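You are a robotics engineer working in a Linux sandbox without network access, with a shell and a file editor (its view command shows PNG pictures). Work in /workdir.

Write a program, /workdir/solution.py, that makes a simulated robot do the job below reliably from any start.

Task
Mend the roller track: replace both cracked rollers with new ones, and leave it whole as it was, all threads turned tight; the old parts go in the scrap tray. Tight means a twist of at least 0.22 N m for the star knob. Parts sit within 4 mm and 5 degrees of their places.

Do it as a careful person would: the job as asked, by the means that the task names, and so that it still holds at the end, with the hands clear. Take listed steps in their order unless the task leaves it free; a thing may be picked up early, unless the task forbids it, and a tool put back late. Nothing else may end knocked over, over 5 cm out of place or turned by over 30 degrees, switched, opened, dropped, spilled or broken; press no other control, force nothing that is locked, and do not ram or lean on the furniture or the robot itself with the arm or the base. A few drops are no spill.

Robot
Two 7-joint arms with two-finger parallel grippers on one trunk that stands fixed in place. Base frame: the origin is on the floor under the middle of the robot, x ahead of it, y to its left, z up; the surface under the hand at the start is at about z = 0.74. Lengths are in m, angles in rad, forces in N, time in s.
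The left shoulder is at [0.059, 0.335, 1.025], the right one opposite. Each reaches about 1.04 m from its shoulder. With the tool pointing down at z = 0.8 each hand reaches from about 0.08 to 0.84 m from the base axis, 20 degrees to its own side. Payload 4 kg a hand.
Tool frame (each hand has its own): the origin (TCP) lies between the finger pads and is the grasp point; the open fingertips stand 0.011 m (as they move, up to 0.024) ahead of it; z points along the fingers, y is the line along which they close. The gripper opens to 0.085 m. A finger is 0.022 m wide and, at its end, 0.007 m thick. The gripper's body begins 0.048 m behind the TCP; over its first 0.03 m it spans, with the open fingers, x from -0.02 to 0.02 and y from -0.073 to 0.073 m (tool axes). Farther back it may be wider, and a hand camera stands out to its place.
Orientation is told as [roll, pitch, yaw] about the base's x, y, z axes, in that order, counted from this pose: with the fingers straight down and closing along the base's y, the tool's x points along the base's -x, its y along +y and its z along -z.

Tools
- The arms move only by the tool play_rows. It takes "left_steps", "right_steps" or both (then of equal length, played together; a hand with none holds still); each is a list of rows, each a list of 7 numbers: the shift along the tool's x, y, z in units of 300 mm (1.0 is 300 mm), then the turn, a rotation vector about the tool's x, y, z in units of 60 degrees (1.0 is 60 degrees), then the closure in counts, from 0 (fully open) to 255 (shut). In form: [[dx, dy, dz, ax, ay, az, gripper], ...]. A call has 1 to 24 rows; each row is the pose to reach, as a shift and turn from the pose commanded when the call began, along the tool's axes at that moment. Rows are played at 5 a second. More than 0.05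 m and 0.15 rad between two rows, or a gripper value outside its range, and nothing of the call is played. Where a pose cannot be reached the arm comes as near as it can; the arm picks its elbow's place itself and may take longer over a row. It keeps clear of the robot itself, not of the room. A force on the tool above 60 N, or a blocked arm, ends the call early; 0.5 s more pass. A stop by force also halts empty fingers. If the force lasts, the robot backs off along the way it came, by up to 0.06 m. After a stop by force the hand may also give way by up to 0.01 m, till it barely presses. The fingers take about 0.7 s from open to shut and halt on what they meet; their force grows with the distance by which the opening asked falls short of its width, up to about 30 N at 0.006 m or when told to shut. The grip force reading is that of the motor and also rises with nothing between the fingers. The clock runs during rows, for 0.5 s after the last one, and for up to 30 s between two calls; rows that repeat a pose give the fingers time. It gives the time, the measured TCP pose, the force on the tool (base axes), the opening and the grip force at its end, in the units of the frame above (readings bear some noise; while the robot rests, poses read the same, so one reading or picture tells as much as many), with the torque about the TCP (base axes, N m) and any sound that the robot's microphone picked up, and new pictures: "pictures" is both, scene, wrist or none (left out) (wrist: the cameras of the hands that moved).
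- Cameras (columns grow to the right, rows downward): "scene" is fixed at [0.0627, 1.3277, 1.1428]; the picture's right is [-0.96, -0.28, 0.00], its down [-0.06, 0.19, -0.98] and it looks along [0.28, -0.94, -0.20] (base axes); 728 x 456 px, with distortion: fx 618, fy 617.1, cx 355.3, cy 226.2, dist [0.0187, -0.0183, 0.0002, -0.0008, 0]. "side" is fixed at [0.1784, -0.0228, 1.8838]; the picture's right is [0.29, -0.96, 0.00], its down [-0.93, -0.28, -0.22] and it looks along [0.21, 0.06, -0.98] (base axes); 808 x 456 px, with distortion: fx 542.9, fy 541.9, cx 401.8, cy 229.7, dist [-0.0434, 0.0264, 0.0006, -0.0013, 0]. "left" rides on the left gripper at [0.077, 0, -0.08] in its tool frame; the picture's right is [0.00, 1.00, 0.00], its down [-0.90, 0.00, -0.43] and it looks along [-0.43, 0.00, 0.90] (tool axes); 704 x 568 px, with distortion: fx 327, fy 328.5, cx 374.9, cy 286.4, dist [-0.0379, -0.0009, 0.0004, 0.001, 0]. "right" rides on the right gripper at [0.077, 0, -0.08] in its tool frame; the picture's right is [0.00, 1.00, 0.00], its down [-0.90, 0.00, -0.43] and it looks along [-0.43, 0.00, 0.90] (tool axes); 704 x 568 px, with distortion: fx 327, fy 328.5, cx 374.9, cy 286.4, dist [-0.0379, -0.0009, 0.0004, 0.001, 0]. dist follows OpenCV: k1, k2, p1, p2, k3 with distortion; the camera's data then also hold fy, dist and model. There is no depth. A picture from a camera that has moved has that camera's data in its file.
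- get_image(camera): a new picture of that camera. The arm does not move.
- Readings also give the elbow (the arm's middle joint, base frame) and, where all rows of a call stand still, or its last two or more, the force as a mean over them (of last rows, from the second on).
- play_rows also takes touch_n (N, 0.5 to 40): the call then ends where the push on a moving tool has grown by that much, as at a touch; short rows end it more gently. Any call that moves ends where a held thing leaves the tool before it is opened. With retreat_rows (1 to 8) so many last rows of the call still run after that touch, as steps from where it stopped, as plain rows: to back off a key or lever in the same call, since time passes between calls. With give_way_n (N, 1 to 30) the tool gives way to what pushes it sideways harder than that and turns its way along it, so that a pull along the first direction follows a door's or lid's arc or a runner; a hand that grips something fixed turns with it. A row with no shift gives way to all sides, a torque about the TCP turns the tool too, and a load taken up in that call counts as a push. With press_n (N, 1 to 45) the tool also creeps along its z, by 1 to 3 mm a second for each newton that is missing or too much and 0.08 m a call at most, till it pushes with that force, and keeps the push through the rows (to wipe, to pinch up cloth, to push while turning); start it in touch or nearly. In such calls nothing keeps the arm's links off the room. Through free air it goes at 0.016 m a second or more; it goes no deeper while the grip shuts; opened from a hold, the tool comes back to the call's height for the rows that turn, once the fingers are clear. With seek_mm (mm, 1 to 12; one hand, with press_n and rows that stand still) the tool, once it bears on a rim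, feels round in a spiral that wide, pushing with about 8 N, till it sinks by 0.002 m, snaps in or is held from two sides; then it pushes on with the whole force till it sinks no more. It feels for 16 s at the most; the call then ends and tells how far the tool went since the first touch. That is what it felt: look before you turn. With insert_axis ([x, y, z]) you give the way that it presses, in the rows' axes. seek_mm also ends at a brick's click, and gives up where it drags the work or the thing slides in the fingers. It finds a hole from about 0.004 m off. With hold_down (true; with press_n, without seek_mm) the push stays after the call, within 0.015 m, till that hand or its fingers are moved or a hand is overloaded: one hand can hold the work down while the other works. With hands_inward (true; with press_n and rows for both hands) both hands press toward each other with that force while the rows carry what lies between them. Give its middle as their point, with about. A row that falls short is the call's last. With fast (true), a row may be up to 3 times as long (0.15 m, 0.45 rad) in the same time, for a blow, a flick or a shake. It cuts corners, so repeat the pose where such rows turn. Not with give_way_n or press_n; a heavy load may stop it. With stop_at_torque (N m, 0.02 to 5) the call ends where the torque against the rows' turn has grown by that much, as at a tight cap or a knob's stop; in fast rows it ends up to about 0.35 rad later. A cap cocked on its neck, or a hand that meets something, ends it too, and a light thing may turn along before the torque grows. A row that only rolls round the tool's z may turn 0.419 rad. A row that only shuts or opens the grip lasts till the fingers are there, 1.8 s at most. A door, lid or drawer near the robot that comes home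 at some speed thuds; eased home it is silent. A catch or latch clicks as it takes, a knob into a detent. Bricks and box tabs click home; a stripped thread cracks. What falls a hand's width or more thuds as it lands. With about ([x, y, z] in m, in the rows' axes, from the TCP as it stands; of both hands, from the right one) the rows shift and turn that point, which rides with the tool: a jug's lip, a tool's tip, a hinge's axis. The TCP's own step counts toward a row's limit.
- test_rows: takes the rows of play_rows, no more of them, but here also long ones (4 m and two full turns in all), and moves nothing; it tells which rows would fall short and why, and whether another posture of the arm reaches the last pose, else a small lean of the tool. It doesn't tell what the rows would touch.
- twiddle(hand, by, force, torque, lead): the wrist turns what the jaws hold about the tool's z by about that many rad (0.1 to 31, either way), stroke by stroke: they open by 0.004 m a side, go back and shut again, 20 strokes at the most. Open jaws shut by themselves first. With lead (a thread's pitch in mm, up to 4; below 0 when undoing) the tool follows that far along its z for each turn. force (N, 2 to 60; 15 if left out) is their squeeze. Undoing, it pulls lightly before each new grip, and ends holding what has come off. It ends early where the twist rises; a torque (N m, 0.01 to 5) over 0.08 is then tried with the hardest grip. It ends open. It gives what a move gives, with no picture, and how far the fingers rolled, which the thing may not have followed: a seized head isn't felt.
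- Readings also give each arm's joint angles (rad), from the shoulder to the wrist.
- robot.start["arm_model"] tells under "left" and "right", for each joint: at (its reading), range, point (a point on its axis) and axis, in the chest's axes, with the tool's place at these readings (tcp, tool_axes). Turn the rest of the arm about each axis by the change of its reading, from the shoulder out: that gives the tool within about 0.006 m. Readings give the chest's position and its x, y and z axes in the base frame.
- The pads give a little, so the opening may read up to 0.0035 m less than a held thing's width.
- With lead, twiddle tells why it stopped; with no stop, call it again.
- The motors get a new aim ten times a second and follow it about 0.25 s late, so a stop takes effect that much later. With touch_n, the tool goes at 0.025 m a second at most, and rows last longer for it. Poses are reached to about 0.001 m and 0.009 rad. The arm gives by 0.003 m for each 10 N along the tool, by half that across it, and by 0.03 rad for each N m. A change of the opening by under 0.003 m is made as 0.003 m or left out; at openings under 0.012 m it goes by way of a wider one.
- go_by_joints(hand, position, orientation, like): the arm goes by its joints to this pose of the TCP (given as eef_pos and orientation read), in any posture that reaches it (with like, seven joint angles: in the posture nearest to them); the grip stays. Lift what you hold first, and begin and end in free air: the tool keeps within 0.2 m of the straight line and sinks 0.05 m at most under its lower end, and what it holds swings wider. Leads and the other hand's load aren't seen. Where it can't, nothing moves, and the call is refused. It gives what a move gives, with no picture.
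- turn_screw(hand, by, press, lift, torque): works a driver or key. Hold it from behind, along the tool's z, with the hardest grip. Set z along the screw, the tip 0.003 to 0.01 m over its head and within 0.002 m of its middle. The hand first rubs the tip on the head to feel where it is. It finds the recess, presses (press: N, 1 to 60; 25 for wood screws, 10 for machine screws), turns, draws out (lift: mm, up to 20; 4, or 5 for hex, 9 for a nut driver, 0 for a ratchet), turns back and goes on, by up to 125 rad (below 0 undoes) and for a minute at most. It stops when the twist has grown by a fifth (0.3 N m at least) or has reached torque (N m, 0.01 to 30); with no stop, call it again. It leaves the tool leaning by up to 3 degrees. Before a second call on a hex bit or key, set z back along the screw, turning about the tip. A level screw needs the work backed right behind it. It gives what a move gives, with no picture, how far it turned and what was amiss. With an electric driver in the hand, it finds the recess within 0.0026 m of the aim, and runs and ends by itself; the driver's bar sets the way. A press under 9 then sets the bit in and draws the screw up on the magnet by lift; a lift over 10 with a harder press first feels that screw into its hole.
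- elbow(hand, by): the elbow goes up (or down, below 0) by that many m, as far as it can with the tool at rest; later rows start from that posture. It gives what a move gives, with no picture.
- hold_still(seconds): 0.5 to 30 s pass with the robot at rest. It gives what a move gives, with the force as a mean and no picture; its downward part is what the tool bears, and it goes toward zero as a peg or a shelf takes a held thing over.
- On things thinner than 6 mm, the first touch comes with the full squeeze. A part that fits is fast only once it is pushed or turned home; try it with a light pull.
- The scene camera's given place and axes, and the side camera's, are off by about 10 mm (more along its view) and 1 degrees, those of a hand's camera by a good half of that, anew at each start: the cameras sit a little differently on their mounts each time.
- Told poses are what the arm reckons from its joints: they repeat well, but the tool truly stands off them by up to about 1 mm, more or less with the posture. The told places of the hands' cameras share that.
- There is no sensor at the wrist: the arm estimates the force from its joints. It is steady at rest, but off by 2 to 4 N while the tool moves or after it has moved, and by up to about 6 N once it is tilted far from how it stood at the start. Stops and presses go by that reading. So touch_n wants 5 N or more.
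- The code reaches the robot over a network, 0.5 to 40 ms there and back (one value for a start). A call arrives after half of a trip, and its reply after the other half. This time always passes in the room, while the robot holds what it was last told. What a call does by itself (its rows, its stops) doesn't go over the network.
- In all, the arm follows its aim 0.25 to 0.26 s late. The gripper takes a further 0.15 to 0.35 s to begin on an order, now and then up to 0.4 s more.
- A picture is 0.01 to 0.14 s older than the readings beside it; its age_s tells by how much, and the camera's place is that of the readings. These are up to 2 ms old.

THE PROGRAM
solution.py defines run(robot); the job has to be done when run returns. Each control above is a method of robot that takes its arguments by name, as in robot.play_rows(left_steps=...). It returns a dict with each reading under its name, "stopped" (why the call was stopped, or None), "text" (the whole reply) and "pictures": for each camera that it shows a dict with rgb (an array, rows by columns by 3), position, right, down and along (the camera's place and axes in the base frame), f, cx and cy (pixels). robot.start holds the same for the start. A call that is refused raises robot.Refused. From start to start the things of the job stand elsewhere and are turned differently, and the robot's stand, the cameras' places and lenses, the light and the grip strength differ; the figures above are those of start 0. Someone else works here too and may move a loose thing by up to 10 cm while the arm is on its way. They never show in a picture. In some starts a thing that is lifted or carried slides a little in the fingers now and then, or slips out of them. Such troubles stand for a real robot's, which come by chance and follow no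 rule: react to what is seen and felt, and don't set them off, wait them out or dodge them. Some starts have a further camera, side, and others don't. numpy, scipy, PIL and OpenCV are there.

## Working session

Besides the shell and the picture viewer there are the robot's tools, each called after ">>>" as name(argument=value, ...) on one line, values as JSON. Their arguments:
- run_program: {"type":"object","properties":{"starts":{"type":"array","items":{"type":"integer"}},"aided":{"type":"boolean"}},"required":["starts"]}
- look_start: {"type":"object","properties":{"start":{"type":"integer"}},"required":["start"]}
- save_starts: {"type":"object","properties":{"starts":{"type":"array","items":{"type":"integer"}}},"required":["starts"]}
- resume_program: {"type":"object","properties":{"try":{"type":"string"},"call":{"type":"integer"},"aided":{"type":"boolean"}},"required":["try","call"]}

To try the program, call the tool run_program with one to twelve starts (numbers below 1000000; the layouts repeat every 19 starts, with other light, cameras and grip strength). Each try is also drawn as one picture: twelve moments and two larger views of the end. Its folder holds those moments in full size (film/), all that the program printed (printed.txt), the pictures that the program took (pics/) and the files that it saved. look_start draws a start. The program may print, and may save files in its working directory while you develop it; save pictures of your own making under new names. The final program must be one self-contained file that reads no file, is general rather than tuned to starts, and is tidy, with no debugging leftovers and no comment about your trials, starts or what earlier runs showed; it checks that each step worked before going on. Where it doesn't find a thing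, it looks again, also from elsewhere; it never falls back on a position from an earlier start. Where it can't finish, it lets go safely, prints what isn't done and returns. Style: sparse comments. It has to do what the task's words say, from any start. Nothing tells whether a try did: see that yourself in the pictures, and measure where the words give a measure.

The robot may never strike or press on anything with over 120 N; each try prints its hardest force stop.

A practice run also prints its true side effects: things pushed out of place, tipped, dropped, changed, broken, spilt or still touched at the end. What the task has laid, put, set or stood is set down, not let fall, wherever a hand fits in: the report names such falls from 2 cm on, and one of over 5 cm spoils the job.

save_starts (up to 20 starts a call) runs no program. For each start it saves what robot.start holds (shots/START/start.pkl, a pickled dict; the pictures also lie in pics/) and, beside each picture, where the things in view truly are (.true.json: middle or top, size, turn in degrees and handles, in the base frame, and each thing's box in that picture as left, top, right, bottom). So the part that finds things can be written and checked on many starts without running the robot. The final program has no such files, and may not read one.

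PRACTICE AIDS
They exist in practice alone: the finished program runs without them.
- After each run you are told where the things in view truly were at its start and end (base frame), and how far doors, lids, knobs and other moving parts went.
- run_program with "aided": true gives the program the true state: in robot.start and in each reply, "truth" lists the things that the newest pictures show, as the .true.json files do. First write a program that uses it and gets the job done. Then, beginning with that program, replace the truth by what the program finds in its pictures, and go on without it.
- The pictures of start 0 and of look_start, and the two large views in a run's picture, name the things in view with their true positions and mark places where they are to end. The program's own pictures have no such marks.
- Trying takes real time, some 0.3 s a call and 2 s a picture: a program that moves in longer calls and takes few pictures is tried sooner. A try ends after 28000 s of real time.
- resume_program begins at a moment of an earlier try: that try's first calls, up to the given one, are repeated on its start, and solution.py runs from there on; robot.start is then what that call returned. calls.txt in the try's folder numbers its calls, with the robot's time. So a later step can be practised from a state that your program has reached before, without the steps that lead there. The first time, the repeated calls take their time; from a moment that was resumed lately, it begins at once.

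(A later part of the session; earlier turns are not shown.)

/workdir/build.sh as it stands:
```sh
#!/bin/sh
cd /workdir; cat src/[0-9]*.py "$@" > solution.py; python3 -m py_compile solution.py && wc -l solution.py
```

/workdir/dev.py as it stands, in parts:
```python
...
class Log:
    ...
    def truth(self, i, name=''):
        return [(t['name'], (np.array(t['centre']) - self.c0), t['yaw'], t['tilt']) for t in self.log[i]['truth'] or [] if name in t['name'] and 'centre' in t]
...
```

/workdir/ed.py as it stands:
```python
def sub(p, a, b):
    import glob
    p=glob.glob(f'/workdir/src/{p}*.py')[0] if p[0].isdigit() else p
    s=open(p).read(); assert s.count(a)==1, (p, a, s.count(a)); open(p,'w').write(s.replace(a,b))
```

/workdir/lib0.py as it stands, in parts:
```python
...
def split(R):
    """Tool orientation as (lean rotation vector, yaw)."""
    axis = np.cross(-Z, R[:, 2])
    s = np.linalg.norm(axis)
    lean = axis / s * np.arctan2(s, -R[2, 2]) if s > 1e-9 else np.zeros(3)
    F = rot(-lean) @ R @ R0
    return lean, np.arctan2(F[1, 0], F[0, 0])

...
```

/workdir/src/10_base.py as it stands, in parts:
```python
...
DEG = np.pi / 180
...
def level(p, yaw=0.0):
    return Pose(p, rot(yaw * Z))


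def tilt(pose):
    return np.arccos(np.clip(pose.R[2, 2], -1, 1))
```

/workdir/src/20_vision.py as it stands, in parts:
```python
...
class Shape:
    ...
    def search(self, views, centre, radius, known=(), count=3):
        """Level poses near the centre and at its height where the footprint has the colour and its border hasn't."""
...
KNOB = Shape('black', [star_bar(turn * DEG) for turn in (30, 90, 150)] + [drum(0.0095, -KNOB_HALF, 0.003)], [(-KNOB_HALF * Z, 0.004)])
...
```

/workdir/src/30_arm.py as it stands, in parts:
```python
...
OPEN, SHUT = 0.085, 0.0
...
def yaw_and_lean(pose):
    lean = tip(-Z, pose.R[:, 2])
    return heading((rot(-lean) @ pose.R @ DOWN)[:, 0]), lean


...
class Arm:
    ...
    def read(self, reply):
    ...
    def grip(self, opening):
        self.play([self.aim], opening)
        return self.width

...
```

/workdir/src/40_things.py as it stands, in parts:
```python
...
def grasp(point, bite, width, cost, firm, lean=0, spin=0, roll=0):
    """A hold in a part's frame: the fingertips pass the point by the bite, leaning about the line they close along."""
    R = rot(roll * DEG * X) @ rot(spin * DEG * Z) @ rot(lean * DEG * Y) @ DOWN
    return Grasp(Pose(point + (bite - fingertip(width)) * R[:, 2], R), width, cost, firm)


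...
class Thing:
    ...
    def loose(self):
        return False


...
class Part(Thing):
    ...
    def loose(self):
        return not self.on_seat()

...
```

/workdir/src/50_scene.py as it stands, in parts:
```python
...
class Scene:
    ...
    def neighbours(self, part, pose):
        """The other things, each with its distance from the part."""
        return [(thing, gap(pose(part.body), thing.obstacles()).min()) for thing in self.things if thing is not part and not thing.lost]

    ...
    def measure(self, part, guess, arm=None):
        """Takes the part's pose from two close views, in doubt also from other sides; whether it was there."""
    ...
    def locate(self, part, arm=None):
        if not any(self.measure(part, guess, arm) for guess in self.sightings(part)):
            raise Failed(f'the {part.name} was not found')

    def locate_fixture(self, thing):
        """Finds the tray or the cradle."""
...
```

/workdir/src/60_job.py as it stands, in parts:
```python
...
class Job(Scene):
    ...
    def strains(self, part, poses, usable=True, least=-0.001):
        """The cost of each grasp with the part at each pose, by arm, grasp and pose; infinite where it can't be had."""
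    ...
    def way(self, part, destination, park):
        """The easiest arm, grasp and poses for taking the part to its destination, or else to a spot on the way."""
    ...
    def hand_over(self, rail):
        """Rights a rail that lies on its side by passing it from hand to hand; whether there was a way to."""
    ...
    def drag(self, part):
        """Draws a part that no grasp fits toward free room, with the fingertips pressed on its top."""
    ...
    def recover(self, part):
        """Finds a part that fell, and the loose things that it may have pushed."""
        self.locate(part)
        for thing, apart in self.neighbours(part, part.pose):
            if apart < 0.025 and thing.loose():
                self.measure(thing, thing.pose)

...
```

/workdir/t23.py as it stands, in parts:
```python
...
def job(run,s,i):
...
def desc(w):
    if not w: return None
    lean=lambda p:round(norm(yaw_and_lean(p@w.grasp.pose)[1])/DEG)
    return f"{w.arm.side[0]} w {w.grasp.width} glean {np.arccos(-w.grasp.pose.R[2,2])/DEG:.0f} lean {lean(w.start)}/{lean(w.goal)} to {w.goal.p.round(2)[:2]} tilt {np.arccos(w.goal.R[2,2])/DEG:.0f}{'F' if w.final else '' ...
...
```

```bash
cd /workdir && grep -n "cracked roller" runs/031_start444/log.txt | head -5; awk '/bring <cracked/{c++} c>=1' runs/031_start444/log.txt | sed -E 's/ +/ /g' | cut -c1-220 | head -70
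```

```text
49:  658  bring <cracked roller [  0 -78  42] yaw 0.0 tilt 0.0>  
50:  668    located <cracked roller [  0 -78  42] yaw 0.0 tilt 0.0> marks [0.96, 0.95] err [ 0.2 -0.2  0.3] true yaw -90.0 tilt 0 picture 60
51:  668    carry <cracked roller [  0 -78  42] yaw 0.0 tilt 0.0> right w 0.0292 off [  0.   0. -10.] lean 0/0 to [ 0.01 -0.34  0.02] final True
54:  704    located <cracked roller [  12 -335   19] yaw -179.9 tilt 0.2> marks [0.96, 0.97] err [ 0.4  0.1 -0. ] true yaw -90.0 tilt 0 picture 64
56:  709  bring <cracked roller [ 0 78 42] yaw 0.0 tilt 0.0>  
 658 bring <cracked roller [ 0 -78 42] yaw 0.0 tilt 0.0> 
 668 located <cracked roller [ 0 -78 42] yaw 0.0 tilt 0.0> marks [0.96, 0.95] err [ 0.2 -0.2 0.3] true yaw -90.0 tilt 0 picture 60
 668 carry <cracked roller [ 0 -78 42] yaw 0.0 tilt 0.0> right w 0.0292 off [ 0. 0. -10.] lean 0/0 to [ 0.01 -0.34 0.02] final True
 682 held 0.0293 err [ 0.1 -0.1 0.3] true yaw -90.0 tilt 0
 696 contact 0.8 hold [ 0.1 -0. 12.4] off [-0.2 0.5 0.8]
 704 located <cracked roller [ 12 -335 19] yaw -179.9 tilt 0.2> marks [0.96, 0.97] err [ 0.4 0.1 -0. ] true yaw -90.0 tilt 0 picture 64
 709 fixture <Tray [ 0 -310 0] yaw 0.1> True
 709 bring <cracked roller [ 0 78 42] yaw 0.0 tilt 0.0> 
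 717 located <cracked roller [ 0 78 42] yaw -0.0 tilt 0.0> marks [0.96, 0.95] err [-0. -0. 0.3] true yaw -90.0 tilt 0 picture 68
 717 carry <cracked roller [ 0 78 42] yaw -0.0 tilt 0.0> right w 0.0292 off [ 0. 0. -10.] lean 0/0 to [ 0.01 -0.29 0.02] final True
 731 held 0.0293 err [ 0.1 -0. 0.3] true yaw -90.0 tilt 0
 735 DROP cracked roller at [ 7 -174 79]
 741 !!! seat Retry it slipped out picture 69
 750 candidates -> [(0.89, [1, -229, 12], 0), (0.66, [218, -225, 15], 3)]
 758 candidates -> [(0.57, [1, -227, 16], 0)]
 766 candidates -> [(0.79, [1, -227, 16], 0), (0.32, [14, -329, 42], 17)]
 766 located <cracked roller [ 1 -227 16] yaw 0.6 tilt 0.2> marks [0.73, 0.97] err [ 0.1 -0.3 0.5] true yaw 91.0 tilt 163 picture 75
 766 drag <cracked roller [ 1 -227 16] yaw 0.6 tilt 0.2>
 788 candidates -> [(0.56, [-25, -230, 15], 0)]
 795 candidates -> [(0.62, [-25, -230, 15], 0)]
 803 candidates -> [(0.61, [-25, -229, 14], 0)]
 803 located <cracked roller [ -25 -230 15] yaw 0.5 tilt 0.3> marks [0.5, 0.98] err [ 0.1 -0.8 -0.1] true yaw 91.0 tilt 158 picture 81
 803 carry <cracked roller [ -25 -230 15] yaw 0.5 tilt 0.3> right w 0.0292 off [ 0. 0. -10.] lean 0/0 to [ 0.01 -0.29 0.02] final True
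 824 held 0.0323 err [-0.1 -0.9 -0.3] true yaw 91.0 tilt 158
 836 contact -4.7 hold [ 2.1 -0. 18.7] off [-1.2 -0.9 -4.8]
 844 candidates -> [(0.86, [45, -422, 18], 2), (0.53, [7, -279, 21], 0)]
 850 candidates -> [(0.68, [45, -421, 20], 0)]
 858 candidates -> [(0.63, [45, -421, 19], 0), (0.38, [46, -289, 45], 1)]
 858 located <cracked roller [ 45 -421 20] yaw -0.1 tilt 0.2> marks [0.98, 0.58] err [0.4 0.1 0.5] true yaw 90.0 tilt 109 picture 89
 866 fixture <Tray [ 36 -369 0] yaw -0.3> True
 866 bring <new roller [ -6 263 26] yaw -18.3 tilt 0.1> 
 875 located <new roller [ -6 262 26] yaw -18.3 tilt 0.1> marks [0.97, 0.97] err [ 0.6 -0.5 0.3] true yaw -108.0 tilt 0 picture 93
 875 carry <new roller [ -6 262 26] yaw -18.3 tilt 0.1> left w 0.0292 off [ 0. 0. -10.] lean 0/0 to [ 0. -0.08 0.04] final True
 888 held 0.0293 err [ 0.6 -0.6 0.2] true yaw -108.0 tilt 0
 903 contact 0.4 hold [ 0.1 0.2 13.7] off [-0.6 -0.1 0.4]
 911 located <new roller [ 0 -78 42] yaw -180.0 tilt 0.4> marks [0.96, 0.97] err [0.5 0.2 0.3] true yaw -90.0 tilt 0 picture 97
 911 bring <new roller [ 43 405 18] yaw 83.1 tilt 1.8> 
 919 located <new roller [ 43 405 18] yaw 83.1 tilt 1.9> marks [0.97, 0.94] err [ 1. 0.3 -0.1] true yaw 173.0 tilt 2 picture 99
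 919 carry <new roller [ 43 405 18] yaw 83.1 tilt 1.9> left w 0.0292 off [ 0. 0. -10.] lean 2/0 to [0. 0.08 0.04] final True
 933 held 0.0293 err [ 0.9 0.4 -0.1] true yaw 173.0 tilt 2
 936 DROP new roller at [ 12 159 87]
 942 !!! seat Retry it slipped out picture 100
 951 candidates -> [(0.81, [2, 203, 14], 1)]
 960 candidates -> [(0.9, [3, 202, 15], 0)]
 960 located <new roller [ 3 202 15] yaw -6.9 tilt 0.4> marks [0.9, 0.91] err [ 0.6 0.3 -0.3] true yaw -97.0 tilt 135 picture 104
 960 carry <new roller [ 3 202 15] yaw -6.9 tilt 0.4> left w 0.0292 off [ 0. 0. -10.] lean 0/0 to [0. 0.08 0.04] final True
 975 held 0.0293 err [ 0.5 0.3 -0.2] true yaw -97.0 tilt 135
 989 contact 0.6 hold [-0.4 0.2 12.8] off [-0.3 -0.4 0.6]
 997 located <new roller [ 0 78 43] yaw -179.9 tilt 0.2> marks [0.97, 0.96] err [ 0.7 -0.3 0.7] true yaw -90.0 tilt 135 picture 108
 997 bring <roller [ 0 -130 42] yaw 0.0 tilt 0.0> 
 1002 located <roller [ 0 -130 42] yaw -0.0 tilt 0.1> marks [0.97, 0.96] err [ 0.2 -0.1 -0. ] true yaw -90.0 tilt 0 picture 110
 1002 bring <roller [ 0 -26 42] yaw 0.0 tilt 0.0> 
 1007 located <roller [ 0 -26 42] yaw 0.0 tilt 0.1> marks [0.96, 0.97] err [ 0.4 -0.3 0.3] true yaw -90.0 tilt 0 picture 112
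 1007 bring <roller [ 0 26 42] yaw 0.0 tilt 0.0> 
 1012 located <roller [ 0 26 43] yaw 0.0 tilt 0.1> marks [0.97, 0.97] err [ 0.3 -0.3 0.6] true yaw -90.0 tilt 0 picture 114
 1012 bring <roller [ 0 130 42] yaw 0.0 tilt 0.0> 
 1018 located <roller [ 0 129 42] yaw -0.1 tilt 0.1> marks [0.75, 0.97] err [ 0.3 -0.6 -0.2] true yaw -90.0 tilt 0 picture 116
 1018 bring <rail [225 460 13] yaw 149.7 tilt 0.2> 
 1025 located <rail [226 460 13] yaw 149.7 tilt 0.2> marks [0.96, 0.96] err [0.5 0.3 0.3] true yaw -30.0 tilt 0 picture 118
 1025 carry <rail [226 460 13] yaw 149.7 tilt 0.2> left w 0.021 off [ 0. 0. -9.] lean 0/0 to [-0.1 0. 0.06] final True
 1039 held 0.0209 err [0.4 0.2 0.4] true yaw -30.0 tilt 0
 1058 contact -0.2 hold [-0.3 0. 15.5] off [ 0.6 -0.1 -0.2]
 1066 located <rail [-99 0 65] yaw 90.1 tilt 0.9> marks [0.89, 0.89] err [-0.5 -0.2 -0.2] true yaw -90.0 tilt 0 picture 122
 1066 bring <rail [ 105 -500 13] yaw 0.2 tilt 0.7> 
 1077 located <rail [ 105 -500 13] yaw 0.3 tilt 0.5> marks [0.97, 0.94] err [ 0. -0.3 0.4] true yaw -180.0 tilt 0 picture 124
 1077 carry <rail [ 105 -500 13] yaw 0.3 tilt 0.5> right w 0.021 off [ 0. 0. -9.] lean 1/0 to [0.1 0. 0.06] final True
 1092 held 0.0209 err [ 0. -0.3 0.4] true yaw -180.0 tilt 0
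 1109 contact 0.1 hold [ 0. -0.2 14.5] off [-0.1 0.3 0.1]
 1117 located <rail [100 0 65] yaw 89.7 tilt 1.4> marks [0.93, 0.83] err [0.3 0.1 0.1] true yaw -90.0 tilt 0 picture 128
 1117 bring <star knob [ 286 -400 15] yaw 119.6 tilt 1.0> 
```

```bash
cd /workdir && cat t16.py; awk '/bring <star/{c++} c>=1' runs/031_start436/log.txt | sed -E 's/ +/ /g' | cut -c1-200 | grep -E "carry|located|!!!|DROP|bring|drag" | head -90
```

```text
exec(open('/workdir/dev.py').read())
run,s,name=sys.argv[1],int(sys.argv[2]),sys.argv[3]; L=Log(run,s); ims=[]
for i in map(int,sys.argv[4:]):
    v=L.view(i); im=(255*(v.rgb/255)**.7).astype(np.uint8).copy()
    for t in L.truth(i,name):
        uv=v.project(t[1]); cv2.circle(im,tuple(uv.astype(int).tolist()),36,(0,255,0),1)
    print(i,L.log[i]['tag'],[(t[1]*1000).round().tolist()+[t[2],t[3]] for t in L.truth(i,name)],v.eye.cream)
    ims+=[im[:520]]
save(ims,3,0.7)
 141 bring <star knob [100 0 92] yaw 0.0 tilt 0.0> 
 152 located <star knob [100 0 92] yaw 30.4 tilt 1.1> marks [0.86, 0.85] err [ 0.1 -0. -0.4] true yaw -90.0 tilt 0 picture 30
 152 carry <star knob [100 0 92] yaw 30.4 tilt 1.1> right w 0.0352 off [ 0. 0. -8.] lean 0/0 to [ 0.2 -0.4 0.01] final False
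 282 DROP star knob at [ 177 -298 115]
 287 !!! carry Retry it slipped out picture 31
 354 located <star knob [ 177 -297 15] yaw -64.2 tilt 0.9> marks [0.85, 0.86] err [0.2 0.2 0.6] true yaw -64.0 tilt 0 picture 39
 354 bring <star knob [-100 0 92] yaw 0.0 tilt 0.0> 
 369 located <star knob [-100 0 92] yaw 30.0 tilt 0.8> marks [0.86, 0.82] err [0.1 0.4 0. ] true yaw -90.0 tilt 0 picture 41
 369 carry <star knob [-100 0 92] yaw 30.0 tilt 0.8> right w 0.0352 off [ 0. 0. -8.] lean 0/0 to [ 0.2 -0.4 0.01] final False
 522 located <star knob [ 205 -400 15] yaw 120.4 tilt 0.2> marks [0.82, 0.92] err [-0.3 0.5 0.5] true yaw -120.0 tilt 0 picture 45
 522 bring <rail [100 0 65] yaw 90.0 tilt 0.0> 
 532 located <rail [100 0 65] yaw 90.0 tilt 1.6> marks [0.94, 0.83] err [ 0.3 -0.1 0. ] true yaw -90.0 tilt 0 picture 47
 532 carry <rail [100 0 65] yaw 90.0 tilt 1.6> right w 0.021 off [ 0. 0. -9.] lean 2/0 to [ 0.1 -0.5 0.01] final False
 569 located <rail [ 104 -500 13] yaw -0.0 tilt 0.5> marks [0.97, 0.97] err [0.4 0.5 0.3] true yaw 180.0 tilt 0 picture 51
 569 bring <rail [-100 0 65] yaw 90.0 tilt 0.0> 
 581 located <rail [-100 0 65] yaw 90.0 tilt 0.5> marks [0.84, 0.95] err [0.1 0. 0.1] true yaw -90.0 tilt 0 picture 53
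 581 carry <rail [-100 0 65] yaw 90.0 tilt 0.5> left w 0.021 off [ 0. 0. -9.] lean 0/0 to [0.2 0.46 0.01] final False
 622 located <rail [205 460 13] yaw 165.1 tilt 0.1> marks [0.97, 0.97] err [ 0.4 -0.3 0.2] true yaw -15.0 tilt 0 picture 57
 622 bring <cracked roller [ 0 -78 42] yaw 0.0 tilt 0.0> 
 632 located <cracked roller [ 0 -78 42] yaw 0.0 tilt 0.1> marks [0.96, 0.95] err [ 0.1 -0.2 0.2] true yaw -90.0 tilt 0 picture 59
 632 carry <cracked roller [ 0 -78 42] yaw 0.0 tilt 0.1> right w 0.0292 off [ 0. 0. -10.] lean 0/0 to [ 0.01 -0.29 0.02] final True
 650 DROP cracked roller at [ 7 -208 70]
 655 !!! seat Retry it slipped out picture 60
 672 located <cracked roller [ 7 -208 15] yaw -0.7 tilt 0.3> marks [0.92, 0.83] err [-0.3 -0.5 -0.2] true yaw -91.0 tilt 2 picture 64
 672 carry <cracked roller [ 7 -208 15] yaw -0.7 tilt 0.3> right w 0.0292 off [ 0. 0. -5.] lean 0/0 to [-0. -0.29 0.02] final True
 708 located <cracked roller [ 1 -286 19] yaw 179.7 tilt 0.1> marks [0.97, 0.96] err [-0. 0.4 -0.4] true yaw -90.0 tilt 0 picture 68
 714 bring <cracked roller [ 0 78 42] yaw 0.0 tilt 0.0> 
 722 located <cracked roller [ 0 78 42] yaw 0.0 tilt 0.0> marks [0.93, 0.94] err [ 0. -0.3 -0.2] true yaw -90.0 tilt 0 picture 72
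 722 carry <cracked roller [ 0 78 42] yaw 0.0 tilt 0.0> right w 0.0292 off [ 0. 0. -10.] lean 0/0 to [ 0.01 -0.33 0.02] final True
 755 located <cracked roller [ 11 -335 19] yaw -180.0 tilt 0.1> marks [0.97, 0.97] err [ 0.5 -0. -0.4] true yaw -90.0 tilt 0 picture 76
 761 bring <new roller [ 65 289 26] yaw 2.3 tilt 0.3> 
 770 located <new roller [ 65 289 26] yaw 2.2 tilt 0.1> marks [0.97, 0.87] err [ 0.3 -0.7 -0.2] true yaw -88.0 tilt 0 picture 80
 770 carry <new roller [ 65 289 26] yaw 2.2 tilt 0.1> left w 0.0292 off [ 0. 0. -10.] lean 0/0 to [ 0. -0.08 0.04] final True
 787 DROP new roller at [ 35 120 87]
 794 !!! seat Retry it slipped out picture 81
 812 located <new roller [29 86 45] yaw 26.8 tilt 20.0> marks [0.97, 0.87] err [ 0.7 -0.1 0.5] true yaw 1.0 tilt 81 picture 85
 812 carry <new roller [29 86 45] yaw 26.8 tilt 20.0> left w 0.0292 off [ 0. 0. -5.] lean 24/0 to [ 0. -0.08 0.04] final True
 862 located <new roller [ 1 -78 42] yaw 179.9 tilt 0.1> marks [0.97, 0.96] err [ 0.5 -0.4 0.3] true yaw 90.0 tilt 67 picture 89
 862 bring <new roller [ 37 396 15] yaw -8.6 tilt 0.4> 
 870 located <new roller [ 37 396 15] yaw -8.6 tilt 0.4> marks [0.94, 0.95] err [ 0.2 -0.6 0.1] true yaw 81.0 tilt 0 picture 91
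 870 carry <new roller [ 37 396 15] yaw -8.6 tilt 0.4> left w 0.0292 off [ 0. 0. -10.] lean 0/0 to [0. 0.08 0.04] final True
 906 located <new roller [ 0 78 42] yaw -179.8 tilt 0.1> marks [0.97, 0.97] err [ 0.1 -0.2 0.1] true yaw 90.0 tilt 0 picture 95
 906 bring <roller [ 0 -130 42] yaw 0.0 tilt 0.0> 
 911 located <roller [ 0 -130 42] yaw 0.0 tilt 0.0> marks [0.97, 0.96] err [ 0.1 -0.1 -0.2] true yaw -90.0 tilt 0 picture 97
 911 bring <roller [ 0 -26 42] yaw 0.0 tilt 0.0> 
 916 located <roller [ 0 -26 42] yaw -0.0 tilt 0.1> marks [0.96, 0.97] err [ 0.2 -0.1 0.3] true yaw -90.0 tilt 0 picture 99
 916 bring <roller [ 0 26 42] yaw 0.0 tilt 0.0> 
 921 located <roller [ 0 25 42] yaw -0.0 tilt 0.1> marks [0.97, 0.97] err [-0. -0.6 0.3] true yaw 90.0 tilt 90 picture 101
 921 bring <roller [ 0 130 42] yaw 0.0 tilt 0.0> 
 927 located <roller [ 0 130 42] yaw 0.0 tilt 0.1> marks [0.83, 0.97] err [-0.3 -0.8 0.1] true yaw -90.0 tilt 0 picture 103
 927 bring <rail [205 460 13] yaw 165.1 tilt 0.1> 
 934 located <rail [205 459 13] yaw 165.1 tilt 0.1> marks [0.97, 0.97] err [ 0.2 -0.6 0.1] true yaw -15.0 tilt 0 picture 105
 934 carry <rail [205 459 13] yaw 165.1 tilt 0.1> left w 0.021 off [ 0. 0. -9.] lean 0/0 to [-0.1 0. 0.06] final True
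 974 located <rail [-100 0 65] yaw 90.0 tilt 0.2> marks [0.94, 0.84] err [-0.3 0.2 0. ] true yaw -90.0 tilt 0 picture 109
 974 bring <rail [ 104 -500 13] yaw -0.0 tilt 0.5> 
 986 located <rail [ 104 -500 13] yaw 0.0 tilt 0.5> marks [0.97, 0.97] err [0.5 0.3 0.4] true yaw 180.0 tilt 0 picture 111
 986 carry <rail [ 104 -500 13] yaw 0.0 tilt 0.5> right w 0.021 off [ 0. 0. -9.] lean 1/0 to [0.1 0. 0.06] final True
 1024 located <rail [100 0 65] yaw 90.1 tilt 0.6> marks [0.83, 0.93] err [ 0.3 0.3 -0. ] true yaw -90.0 tilt 0 picture 115
 1024 bring <star knob [ 205 -400 15] yaw 120.4 tilt 0.2> 
 1033 located <star knob [ 205 -400 15] yaw 120.3 tilt 0.4> marks [0.92, 0.88] err [-0.2 0.6 0.6] true yaw -120.0 tilt 0 picture 117
 1033 carry <star knob [ 205 -400 15] yaw 120.3 tilt 0.4> right w 0.0352 off [ 0. 0. -8.] lean 0/0 to [-0.1 0. 0.1] final True
 1226 located <star knob [-100 0 92] yaw -32.9 tilt 0.5> marks [0.85, 0.87] err [-0. -0. -0.2] true yaw 87.0 tilt 0 picture 121
 1226 bring <star knob [ 177 -297 15] yaw -64.2 tilt 0.9> 
 1265 located <star knob [ 177 -297 15] yaw -64.0 tilt 0.9> marks [0.87, 0.84] err [0.1 0.1 0.7] true yaw -64.0 tilt 0 picture 127
 1265 drag <star knob [ 177 -297 15] yaw -64.0 tilt 0.9>
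 1298 located <star knob [ 178 -325 15] yaw -64.3 tilt 1.0> marks [0.84, 0.88] err [0.5 0.9 0.7] true yaw -65.0 tilt 0 picture 129
 1298 carry <star knob [ 178 -325 15] yaw -64.3 tilt 1.0> right w 0.04 off [0. 0. 2.] lean 1/0 to [ 0.22 -0.46 0.01] final False
 1332 DROP star knob at [ 189 -357 61]
 1337 !!! carry Retry it slipped out picture 130
 1392 located <star knob [ 155 -304 15] yaw -85.2 tilt 177.8> marks [0.82, 0.86] err [0.6 0.1 1.3] true yaw 94.0 tilt 180 picture 136
 1392 carry <star knob [ 155 -304 15] yaw -85.2 tilt 177.8> right w 0.019 off [ -4. -2. -11.] lean 47/45 to [ 0.14 -0.48 0.01] final False
 1410 !!! take Retry it is not where it was seen picture 137
 1435 located <star knob [ 155 -304 16] yaw -85.5 tilt 178.7> marks [0.79, 0.76] err [0.7 0.2 1.6] true yaw 94.0 tilt 180 picture 141
 1435 carry <star knob [ 155 -304 16] yaw -85.5 tilt 178.7> right w 0.019 off [ 0. 0. -4.] lean 1/0 to [ 0.22 -0.46 0.01] final False
 1472 located <star knob [ 225 -458 15] yaw -63.0 tilt 178.2> marks [0.91, 0.81] err [0.3 0.7 1.1] true yaw 57.0 tilt 180 picture 145
 1472 carry <star knob [ 225 -458 15] yaw -63.0 tilt 178.2> right w 0.019 off [ 0. 0. -0.] lean 2/0 to [ 0.22 -0.46 0.01] final False
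 1509 located <star knob [ 224 -462 15] yaw 59.7 tilt 178.7> marks [0.81, 0.89] err [0.5 0.5 1.1] true yaw 120.0 tilt 180 picture 149
 1509 carry <star knob [ 224 -462 15] yaw 59.7 tilt 178.7> right w 0.019 off [ 0. 0. -0.] lean 1/0 to [ 0.22 -0.46 0.01] final False
 1543 located <star knob [ 224 -460 15] yaw 59.3 tilt 178.5> marks [0.81, 0.87] err [ 0. -0.2 1.3] true yaw 120.0 tilt 180 picture 153
 1543 carry <star knob [ 224 -460 15] yaw 59.3 tilt 178.5> right w 0.019 off [ 0. 0. -0.] lean 2/0 to [ 0.22 -0.46 0.01] final False
 1578 located <star knob [ 225 -460 16] yaw 59.2 tilt 178.3> marks [0.8, 0.9] err [ 0.6 -0.1 1.6] true yaw 120.0 tilt 180 picture 157
 1578 carry <star knob [ 225 -460 16] yaw 59.2 tilt 178.3> right w 0.019 off [ 0. 0. -0.] lean 2/0 to [ 0.22 -0.46 0.01] final False
 1615 located <star knob [ 224 -460 15] yaw 59.8 tilt 178.7> marks [0.81, 0.9] err [ 0.5 -0.3 1. ] true yaw 120.0 tilt 180 picture 161
 1615 carry <star knob [ 224 -460 15] yaw 59.8 tilt 178.7> right w 0.019 off [ 0. 0. -0.] lean 1/0 to [ 0.22 -0.46 0.01] final False
 1651 located <star knob [ 225 -460 15] yaw 58.9 tilt 178.1> marks [0.81, 0.9] err [ 0.2 -0.1 1.1] true yaw 119.0 tilt 180 picture 165
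 1651 carry <star knob [ 225 -460 15] yaw 58.9 tilt 178.1> right w 0.019 off [ 0. 0. -0.] lean 2/0 to [ 0.22 -0.46 0.01] final False
 1686 located <star knob [ 224 -461 15] yaw 60.3 tilt 178.3> marks [0.82, 0.89] err [0.3 0.2 1.1] true yaw 120.0 tilt 180 picture 169
 1686 carry <star knob [ 224 -461 15] yaw 60.3 tilt 178.3> right w 0.019 off [ 0. 0. -0.] lean 2/0 to [ 0.22 -0.46 0.01] final False
 1722 located <star knob [ 225 -461 15] yaw 62.1 tilt 177.9> marks [0.81, 0.87] err [-0.3 0.4 1.2] true yaw 122.0 tilt 180 picture 173
 1722 carry <star knob [ 225 -461 15] yaw 62.1 tilt 177.9> right w 0.019 off [ 0. 0. -0.] lean 2/0 to [ 0.22 -0.46 0.01] final False
```

```bash
cd /workdir && cat dev.py; cat t28.py; awk '/bring <star/{c++} c>=1' runs/031_start436/log.txt | sed -E 's/ +/ /g' | cut -c1-200 | grep -E "carry|located|!!!|DROP|bring|drag" | sed -n 91,120p
```

```text
import glob, pickle, sys, time
exec(''.join(open(f).read() for f in sorted(glob.glob('/workdir/src/[0-9]*.py'))))
from PIL import Image
np.set_printoptions(suppress=True, linewidth=200, precision=2)
def load(run, s):
    c, log = pickle.load(open(f'/workdir/runs/{run}_start{s}/log.pkl', 'rb'))
    return c, log
def mkview(l, eye):
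    return View(l['pic'], Pose(l['p'], l['R']), l['w'], eye)
def save(ims, cols, scale=1):
    ims = [np.clip(i, 0, 255).astype(np.uint8) for i in ims]
    ims = [np.dstack([i] * 3) if i.ndim == 2 else i for i in ims]
    while len(ims) % cols: ims.append(ims[0] * 0)
    W = np.vstack([np.hstack(ims[i:i + cols]) for i in range(0, len(ims), cols)])
    if scale != 1: W = cv2.resize(W, None, fx=scale, fy=scale, interpolation=cv2.INTER_AREA if scale < 1 else cv2.INTER_CUBIC)
    Image.fromarray(W).save('/workdir/pics/t.png')
def draw(v, shape, pose, reach=4, size=None, zoom=1):
    im = cv2.resize(255 * (v.rgb / 255) ** 0.7, None, fx=zoom, fy=zoom, interpolation=cv2.INTER_CUBIC)
    p, uv, out, ok, _ = shape.edges(v, pose, reach)
    z = lambda a: tuple(((a + .5) * zoom - .5).round().astype(int).tolist())
    for a, b, o, n in zip(v.project(pose(p)), uv, ok, out):
        cv2.circle(im, z(a), 1 if zoom > 1 else 0, (0, 255, 0) if o else (255, 0, 255), -1)
        if o: cv2.circle(im, z(b), 0, (255, 0, 0), -1)
    if size:
        m = z(v.project(pose.p)); im = cv2.getRectSubPix(im.astype(np.float32), (size * zoom, size * zoom), (float(m[0]), float(m[1])))
    return im
def tpose(t):
    a = np.radians(t['yaw'] + (90 if 'roller' in t['name'] else 0))
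    return level(t['centre'], a)
def geteye(s, side):
    p, R, cream = pickle.load(open('/workdir/eyes013.pkl', 'rb'))[s, side]
    e = Eye(); e.mount, e.cream = Pose(p, R), cream
    return e
class Log:
    def __init__(self, run, s):
        self.c0, self.log = pickle.load(open(glob.glob(f'/workdir/runs/{run}_start{s}/log.pkl')[0], 'rb')); self.eyes = {}
    def __len__(self): return len(self.log)
    def view(self, i):
        l = self.log[i]; key = l['side'], tuple(l['mount'][0]), tuple(l['cream'])
        if key not in self.eyes:
            e = self.eyes[key] = Eye(); e.mount, e.cream = Pose(*l['mount']), l['cream']
        pic = dict(l['pic']); pic['rgb'] = cv2.imdecode(pic['rgb'], 1)
        return View(pic, Pose(*l['tcp']), l['w'], self.eyes[key])
    def truth(self, i, name=''):
        return [(t['name'], (np.array(t['centre']) - self.c0), t['yaw'], t['tilt']) for t in self.log[i]['truth'] or [] if name in t['name'] and 'centre' in t]
    def things(self, i):
        return [(n, Pose(p, R), lost) for n, p, R, lost in self.log[i]['things']]
exec(open('/workdir/t23.py').read().split("if __name__=='__main__'")[0])
def dr(J,part):
    J.travel=lambda arm,t,o: (print('   drag',arm.side,t.p.round(3),round(yaw_and_lean(t)[0]/DEG), sys._getframe(1).f_locals['shift']*1000),1/0)
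    try: J.drag(part)
    except Exception as e: print('  ',repr(e))
for s,i in ((438,57),(436,96),(440,77)):
    L,J=job('030',s,i); part=[t for t in J.things if isinstance(t,Roller) and -.235<t.pose.p[1]<-.16 and not t.lost]
    if not part: L,J=job('030',s,i+1); part=[t for t in J.things if isinstance(t,Roller) and -.235<t.pose.p[1]<-.16]
    part=part[0]; w=J.way(part,J.in_tray,False); print(s,(part.pose.p*1000).round(),desc(w))
    if not w: dr(J,part)
L=Log('030',435); i=len(L)-24; L,J=job('030',435,i); part=J.knobs[1]; starts,c=J.at_start(part)
print((part.pose.p*1000).round(),part.pose.R[:,2],np.isfinite(c).any(2).sum(1),desc(J.way(part,J.at_seat,False)))
print(sorted({(J.arms[a].side[0],part.grasps[g].width,round(np.arccos(-part.grasps[g].pose.R[2,2])/DEG)) for a,g in zip(*np.nonzero(np.isfinite(c).any(2)))}))
 1758 located <star knob [ 224 -461 15] yaw 59.5 tilt 178.2> marks [0.79, 0.91] err [0.1 0.1 1.1] true yaw 120.0 tilt 180 picture 177
 1758 carry <star knob [ 224 -461 15] yaw 59.5 tilt 178.2> right w 0.019 off [ 0. 0. -0.] lean 2/0 to [ 0.22 -0.46 0.01] final False
 1795 located <star knob [ 225 -461 15] yaw 60.7 tilt 178.3> marks [0.8, 0.89] err [-0.4 0.4 1.4] true yaw 121.0 tilt 180 picture 181
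 1795 carry <star knob [ 225 -461 15] yaw 60.7 tilt 178.3> right w 0.019 off [ 0. 0. -0.] lean 2/0 to [ 0.22 -0.46 0.01] final False
 1831 located <star knob [ 224 -461 16] yaw 62.3 tilt 178.1> marks [0.83, 0.87] err [ 0.9 -0.2 1.5] true yaw 123.0 tilt 180 picture 185
 1831 carry <star knob [ 224 -461 16] yaw 62.3 tilt 178.1> right w 0.019 off [ 0. 0. -0.] lean 2/0 to [ 0.22 -0.46 0.01] final False
 1863 located <star knob [ 223 -461 15] yaw 59.5 tilt 178.2> marks [0.83, 0.89] err [ 0.3 -0.2 1.3] true yaw 120.0 tilt 180 picture 189
 1863 carry <star knob [ 223 -461 15] yaw 59.5 tilt 178.2> right w 0.019 off [ 0. 0. -0.] lean 2/0 to [ 0.22 -0.46 0.01] final False
 1900 located <star knob [ 225 -461 15] yaw 63.3 tilt 178.6> marks [0.82, 0.89] err [-0.1 0.2 1.2] true yaw 124.0 tilt 180 picture 193
 1900 carry <star knob [ 225 -461 15] yaw 63.3 tilt 178.6> right w 0.019 off [ 4. 2. -11.] lean 54/37 to [ 0.16 -0.48 0.02] final False
 1948 located <star knob [ 164 -479 20] yaw 152.2 tilt 89.0> marks [0.37, 0.54] err [0.5 0.8 2.5] true yaw -30.0 tilt 90 picture 197
 1948 carry <star knob [ 164 -479 20] yaw 152.2 tilt 89.0> right w 0.04 off [13. 8. 3.] lean 14/13 to [ 0.22 -0.46 0.02] final False
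 1993 located <star knob [ 225 -461 17] yaw 38.1 tilt 63.6> marks [0.32, 0.68] err [-0.2 -0.1 1.5] true yaw -140.0 tilt 61 picture 201
 1993 carry <star knob [ 225 -461 17] yaw 38.1 tilt 63.6> right w 0.04 off [ 5. 3. -2.] lean 34/30 to [ 0.22 -0.46 0.01] final False
 2040 located <star knob [ 225 -460 15] yaw -149.5 tilt 0.6> marks [0.91, 0.83] err [-0. 0.1 0.6] true yaw 30.0 tilt 0 picture 205
 2040 carry <star knob [ 225 -460 15] yaw -149.5 tilt 0.6> right w 0.0352 off [ 0. 0. -8.] lean 1/0 to [0.1 0. 0.1] final True
 2213 located <star knob [100 0 91] yaw -44.6 tilt 0.5> marks [0.84, 0.84] err [-0.1 0.2 -0.5] true yaw 135.0 tilt 0 picture 209
```

```bash
cd /workdir && cat t23.py | head -30; cat > t30.py <<'E'
exec(open('/workdir/dev.py').read())
L=Log('031',444)
for i in range(64,92):
    print(i,L.log[i]['tag'],L.log[i]['t'],[((t[1]*1000).round().tolist(),t[2]) for t in L.truth(i,'tray')],[((t[1]*1000).round().tolist()) for t in L.truth(i,'roller') if t[1][1]<-.17])
E
python3 t30.py
```

```text
exec(open('/workdir/bench.py').read().split("if __name__")[0])
class Fake: pass
def job(run,s,i):
    L=Log(run,s); r=Fake(); r.start=pickle.load(open('/workdir/shots/0/start.pkl','rb')); J=Job(r)
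    for a in J.arms: a.set_frame(level(L.c0))
    S=scene(L,i); J.things=S.things; J.tray=[t for t in J.things if isinstance(t,Tray)][0]
    J.knobs=[t for t in J.things if isinstance(t,Knob)]; J.rails=[t for t in J.things if isinstance(t,Rail)]
    for t,seat in zip(J.knobs+J.rails,KNOB_SEATS+RAIL_SEATS): t.seat=seat
    keep=[(t,t.pose,t.lost) for t in J.knobs+J.rails]
    for t in J.knobs+J.rails: t.pose,t.lost=t.seat,False
    for k in J.knobs: J.plan_strokes(k)
    for t,p,l in keep: t.pose,t.lost=p,l
    return L,J
def desc(w):
    if not w: return None
    lean=lambda p:round(norm(yaw_and_lean(p@w.grasp.pose)[1])/DEG)
    return f"{w.arm.side[0]} w {w.grasp.width} glean {np.arccos(-w.grasp.pose.R[2,2])/DEG:.0f} lean {lean(w.start)}/{lean(w.goal)} to {w.goal.p.round(2)[:2]} tilt {np.arccos(w.goal.R[2,2])/DEG:.0f}{'F' if w.final else ''}"
if __name__=='__main__':
  for a in sys.argv[1:]:
    run,s,i,k=a.split(':'); L,J=job(run,int(s),int(i)); part=(J.knobs+J.rails)[int(k)]
    starts,c=J.at_start(part); print(a,(part.pose.p*1000).round(),round(np.arccos(part.pose.R[2,2])/DEG),'axis',part.pose.R[:,2],'finite grasps',np.isfinite(c).any(2).sum(1),desc(J.way(part,J.at_seat,False)))
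    for g in np.argsort(c.min((0,2)))[:4]:
        if np.isfinite(c[:,g].min()): G=part.grasps[g]; print('     ',G.width,round(np.arccos(-G.pose.R[2,2])/DEG),c[:,g].min(1).round(1))
64 locate_fixture  706.4 [([0.0, -310.0, 17.0], -90.0)] [[12.0, -335.0, 19.0]]
65 locate_fixture  709.4 [([0.0, -310.0, 17.0], -90.0)] [[12.0, -335.0, 19.0]]
66 locate cracked roller 714.5 [([0.0, -310.0, 17.0], -90.0)] [[12.0, -335.0, 19.0]]
67 locate cracked roller 717.2 [] [[12.0, -335.0, 19.0]]
68 take cracked roller 720.3 [([0.0, -310.0, 17.0], -90.0)] [[12.0, -335.0, 19.0]]
69 locate cracked roller 746.9 [([0.0, -315.0, 17.0], -89.0)] [[1.0, -227.0, 15.0], [12.0, -337.0, 19.0]]
70 locate cracked roller 749.9 [([0.0, -315.0, 17.0], -89.0)] [[1.0, -227.0, 15.0], [12.0, -337.0, 19.0]]
71 locate cracked roller 755.5 [([0.0, -315.0, 17.0], -89.0)] [[1.0, -227.0, 15.0], [12.0, -337.0, 19.0]]
72 locate cracked roller 758.1 [([0.0, -315.0, 17.0], -89.0)] [[1.0, -227.0, 15.0], [12.0, -337.0, 19.0]]
73 locate cracked roller 763.0 [([0.0, -315.0, 17.0], -89.0)] [[1.0, -227.0, 15.0], [12.0, -337.0, 19.0]]
74 locate cracked roller 765.8 [([0.0, -315.0, 17.0], -89.0)] [[1.0, -227.0, 15.0], [12.0, -337.0, 19.0]]
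75 locate cracked roller 785.2 [([0.0, -315.0, 17.0], -89.0)] [[-25.0, -229.0, 15.0], [12.0, -337.0, 19.0]]
76 locate cracked roller 787.8 [([0.0, -315.0, 17.0], -89.0)] [[-25.0, -229.0, 15.0], [12.0, -337.0, 19.0]]
77 locate cracked roller 792.2 [([0.0, -315.0, 17.0], -89.0)] [[-25.0, -229.0, 15.0], [12.0, -337.0, 19.0]]
78 locate cracked roller 795.0 [([0.0, -315.0, 17.0], -89.0)] [[-25.0, -229.0, 15.0], [12.0, -337.0, 19.0]]
79 locate cracked roller 800.7 [([0.0, -315.0, 17.0], -89.0)] [[-25.0, -229.0, 15.0], [12.0, -337.0, 19.0]]
80 locate cracked roller 803.3 [([0.0, -315.0, 17.0], -89.0)] [[-25.0, -229.0, 15.0], [12.0, -337.0, 19.0]]
81 take cracked roller 808.8 [([0.0, -315.0, 17.0], -89.0)] [[-25.0, -229.0, 15.0], [12.0, -337.0, 19.0]]
82 lower cracked roller 830.4 [([37.0, -370.0, 27.0], -90.0)] [[12.0, -285.0, 26.0], [49.0, -422.0, 28.0]]
83 locate cracked roller 840.8 [([33.0, -369.0, 17.0], -90.0)] [[8.0, -282.0, 15.0], [45.0, -421.0, 19.0]]
84 locate cracked roller 843.7 [([33.0, -369.0, 17.0], -90.0)] [[8.0, -282.0, 15.0], [45.0, -421.0, 19.0]]
85 locate cracked roller 847.6 [([33.0, -369.0, 17.0], -90.0)] [[8.0, -282.0, 15.0], [45.0, -421.0, 19.0]]
86 locate cracked roller 850.2 [([33.0, -369.0, 17.0], -90.0)] [[8.0, -282.0, 15.0], [45.0, -421.0, 19.0]]
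87 locate cracked roller 854.8 [([33.0, -369.0, 17.0], -90.0)] [[8.0, -282.0, 15.0], [45.0, -421.0, 19.0]]
88 locate cracked roller 857.6 [([33.0, -369.0, 17.0], -90.0)] [[8.0, -282.0, 15.0], [45.0, -421.0, 19.0]]
89 locate_fixture  862.7 [([33.0, -369.0, 17.0], -90.0)] [[8.0, -282.0, 15.0], [45.0, -421.0, 19.0]]
90 locate_fixture  865.7 [([33.0, -369.0, 17.0], -90.0)] [[8.0, -282.0, 15.0], [45.0, -421.0, 19.0]]
91 locate new roller 872.1 [([33.0, -369.0, 17.0], -90.0)] [[8.0, -282.0, 15.0], [45.0, -421.0, 19.0]]
```

```bash
cd /workdir && grep -H "fixture <Tray" runs/0*/log.txt | sed -E 's/ +/ /g' | python3 -c "
import sys,re,collections
d=collections.defaultdict(list)
for l in sys.stdin:
    m=re.search(r'Tray \[ ?(-?\d+) (-?\d+)',l); d[l.split('/')[1]].append((int(m[1]),int(m[2])))
print(len(d))
for k,v in d.items():
    if any(abs(a)>3 or abs(b+310)>3 for a,b in v): print(k,v)
"; grep -H "not where it was seen" runs/02[0-8]*/log.txt | wc -l; grep -H -A4 "not where it was seen" runs/02[5-8]*/log.txt | sed -E 's/ +/ /g' | cut -c1-170 | head -60; ls runs | wc -l
```

```text
90
027_start304 [(1, -310), (-1, -279), (-1, -278)]
027_start306 [(-1, -310), (0, -309), (0, -321)]
027_start309 [(0, -311), (-1, -309), (-3, -340)]
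030_start437 [(0, -312), (-1, -315), (0, -317)]
031_start443 [(0, -311), (0, -314), (0, -314)]
031_start444 [(0, -311), (0, -310), (36, -369)]
5
runs/028_start414/log.txt: 847 !!! take Retry it is not where it was seen picture 96
runs/028_start414/log.txt- 854 candidates -> [(0.96, [24, -537, 14], 2)]
runs/028_start414/log.txt- 862 located <rail [ 24 -538 13] yaw -0.3 tilt 0.2> marks [0.98, 0.96] err [-0.4 -1. 0.5] true yaw 180.0 tilt 0 picture 100
runs/028_start414/log.txt- 862 carry <rail [ 24 -538 13] yaw -0.3 tilt 0.2> right w 0.021 off [ 0. 0. -9.] lean 0/0 to [-0.1 0. 0.06] final True
runs/028_start414/log.txt- 877 held 0.0207 err [-0.5 -0.9 0.3] true yaw 180.0 tilt 0
122
```

```bash
cd /workdir && cp -r src src_bak3 && python3 - <<'E'
from ed import sub
sub('60', '''        """Finds a part that fell, and the loose things that it may have pushed."""
        self.locate(part)
        for thing, apart in self.neighbours(part, part.pose):
            if apart < 0.025 and thing.loose():
                self.measure(thing, thing.pose)
''', '''        """Finds a part that fell or was dragged, and the things that it may have pushed."""
        self.locate(part)
        for thing, apart in self.neighbours(part, part.pose):
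            if apart < 0.1 and thing.loose():
                self.measure(thing, thing.pose)
            elif apart < 0.025 and isinstance(thing, (Tray, Cradle)):
                self.locate_fixture(thing)
''')
sub('60', '''                else:
                    if not (isinstance(part, Rail) and part.pose.R[2, 2] < 0.7 and self.hand_over(part)):
                        self.drag(part)
                    part.views = []
''', '''                elif isinstance(part, Rail) and part.pose.R[2, 2] < 0.7 and self.hand_over(part):
                    part.views = []
                else:
                    self.drag(part)
                    self.recover(part)
''')
sub('60', '''not -0.0065 < arm.grip(SHUT) - grasp.width < 0.004:''', '''not -0.0065 < arm.grip(SHUT) - grasp.width < part.slack:''')
sub('40', '''    fair, sure, leeway = 0.47, 0.72, (0.003, 0.003, 0.0025)''', '''    fair, sure, slack, leeway = 0.47, 0.72, 0.002, (0.003, 0.003, 0.0025)''')
sub('40', '''    shape, length, fair = KNOB, 0.0, 0.55''', '''    shape, length, fair, slack = KNOB, 0.0, 0.55, 0.004''')
sub('60', '''        cost = self.strains(part, poses, usable | np.isfinite(onward).any(0))
        tilts = np.array([tilt(pose) for pose in poses])
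        righting = 6 * tilts + 25 * (tilts > tilt(part.pose) - 0.3)
        return poses, cost + cramp + np.where(tilts > 0.1, righting, np.minimum((cost + onward[..., None]).min((0, 1)), 20))
''', '''        tilts = np.array([tilt(pose) for pose in poses])
        unrighted = tilts > max(tilt(part.pose) - 0.3, 0.1)
        cost = self.strains(part, poses, usable | np.isfinite(onward).any(0) | unrighted.any())
        righting = np.where(unrighted, np.inf, cost).min(2)
        to_goal, to_right = (np.minimum((cost + then[..., None]).min((0, 1)), 20) for then in (onward, righting))
        return poses, cost + cramp + 6 * tilts + np.where(unrighted, 25 + to_right, to_goal * (tilts < 0.1))
''')
E
grep -h "held" runs/0[23]*/log.txt | awk '{print $3}' | sort | uniq -c | awk '{printf "%s:%s ",$2,$1}'; echo
cat > t31.py <<'E'
exec(open('/workdir/t23.py').read().split("if __name__=='__main__'")[0])
def dr(J,part):
    J.travel=lambda arm,t,o: (print('   drag',arm.side,t.p.round(3),round(yaw_and_lean(t)[0]/DEG), sys._getframe(1).f_locals['shift']*1000),1/0)
    try: J.drag(part)
    except Exception as e: print('  ',repr(e))
L,J=job('031',444,75); part=[t for t in J.things if isinstance(t,Roller) and -.235<t.pose.p[1]<-.16][0]
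J.tray.pose=level((0,-.315,0),DEG); print(part.pose.p, desc(J.way(part,J.in_tray,False))); dr(J,part)
for i in (141,149,157,173):
    L,J=job('031',436,i); part=min(J.knobs,key=lambda k:k.pose.R[2,2]); t=time.time()
    for n in range(5):
        w=J.way(part,J.at_seat,False); print(i,(part.pose.p*1000).round(),desc(w),round(time.time()-t,1))
        if not w or w.final: break
        part.pose=w.goal
E
OMP_NUM_THREADS=1 python3 t31.py
```

```text
0.0192:1 0.0195:2 0.0196:1 0.0199:1 0.02:4 0.0201:1 0.0206:7 0.0207:84 0.0208:53 0.0209:54 0.0211:51 0.0212:30 0.0213:38 0.0258:1 0.0259:3 0.026:7 0.0261:7 0.029:16 0.0291:43 0.0292:76 0.0293:103 0.0294:1 0.0295:7 0.0296:20 0.0297:23 0.0299:2 0.03:7 0.0301:2 0.0323:3 0.0351:70 0.0352:81 0.0353:68 0.0354:7 0.0355:18 0.0356:16 0.0357:31 0.0359:1 0.036:1 0.0374:1 0.0382:1 0.0406:2 0.0407:8 0.0408:15 0.0409:6 0.041:6 0.0411:2 0.0412:2 0.0413:2 0.0421:1 0.0456:1 left:10 right:8 
[ 0.   -0.23  0.02] None
   drag right [ 0.01 -0.23  0.09] 164 [-19.8  19.8   0. ]
   ZeroDivisionError('division by zero')
141 [ 155. -304.   16.] r w 0.019 glean 180 lean 1/0 to [ 0.14 -0.48] tilt 180 1.3
141 [ 145. -480.   15.] r w 0.019 glean 115 lean 65/27 to [ 0.22 -0.46] tilt 88 2.6
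141 [ 225. -460.   20.] r w 0.04 glean 75 lean 13/13 to [ 0.22 -0.46] tilt 62 3.7
141 [ 225. -460.   17.] r w 0.04 glean 45 lean 17/45 to [ 0.1  -0.48] tilt 0 4.5
141 [ 105. -480.   14.] r w 0.0352 glean 0 lean 0/0 to [0.1 0. ] tilt 0F 4.7
149 [ 224. -462.   15.] r w 0.019 glean 180 lean 1/0 to [ 0.16 -0.48] tilt 180 1.3
149 [ 165. -480.   15.] r w 0.019 glean 115 lean 65/27 to [ 0.22 -0.46] tilt 88 2.8
149 [ 225. -460.   20.] r w 0.04 glean 75 lean 13/13 to [ 0.22 -0.46] tilt 62 3.9
149 [ 225. -460.   17.] r w 0.04 glean 45 lean 17/45 to [ 0.1  -0.48] tilt 0 4.8
149 [ 105. -480.   14.] r w 0.0352 glean 0 lean 0/0 to [0.1 0. ] tilt 0F 5.0
157 [ 225. -460.   16.] r w 0.019 glean 180 lean 2/0 to [ 0.16 -0.48] tilt 180 1.4
157 [ 165. -480.   15.] r w 0.019 glean 115 lean 65/27 to [ 0.22 -0.46] tilt 88 2.9
157 [ 225. -460.   20.] r w 0.04 glean 75 lean 13/13 to [ 0.22 -0.46] tilt 62 4.2
157 [ 225. -460.   17.] r w 0.04 glean 45 lean 17/45 to [ 0.1  -0.48] tilt 0 5.1
157 [ 105. -480.   14.] r w 0.0352 glean 0 lean 0/0 to [0.1 0. ] tilt 0F 5.3
173 [ 225. -461.   15.] r w 0.019 glean 180 lean 2/0 to [ 0.16 -0.48] tilt 180 1.6
173 [ 165. -480.   15.] r w 0.019 glean 115 lean 65/27 to [ 0.22 -0.46] tilt 88 3.4
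173 [ 225. -460.   20.] r w 0.04 glean 75 lean 13/13 to [ 0.22 -0.46] tilt 62 4.7
173 [ 225. -460.   17.] r w 0.04 glean 45 lean 17/45 to [ 0.1  -0.48] tilt 0 5.6
173 [ 105. -480.   14.] r w 0.0352 glean 0 lean 0/0 to [0.1 0. ] tilt 0F 5.8
```

```bash
cd /workdir && ./build.sh tail.py
```

```text
1476 solution.py
```

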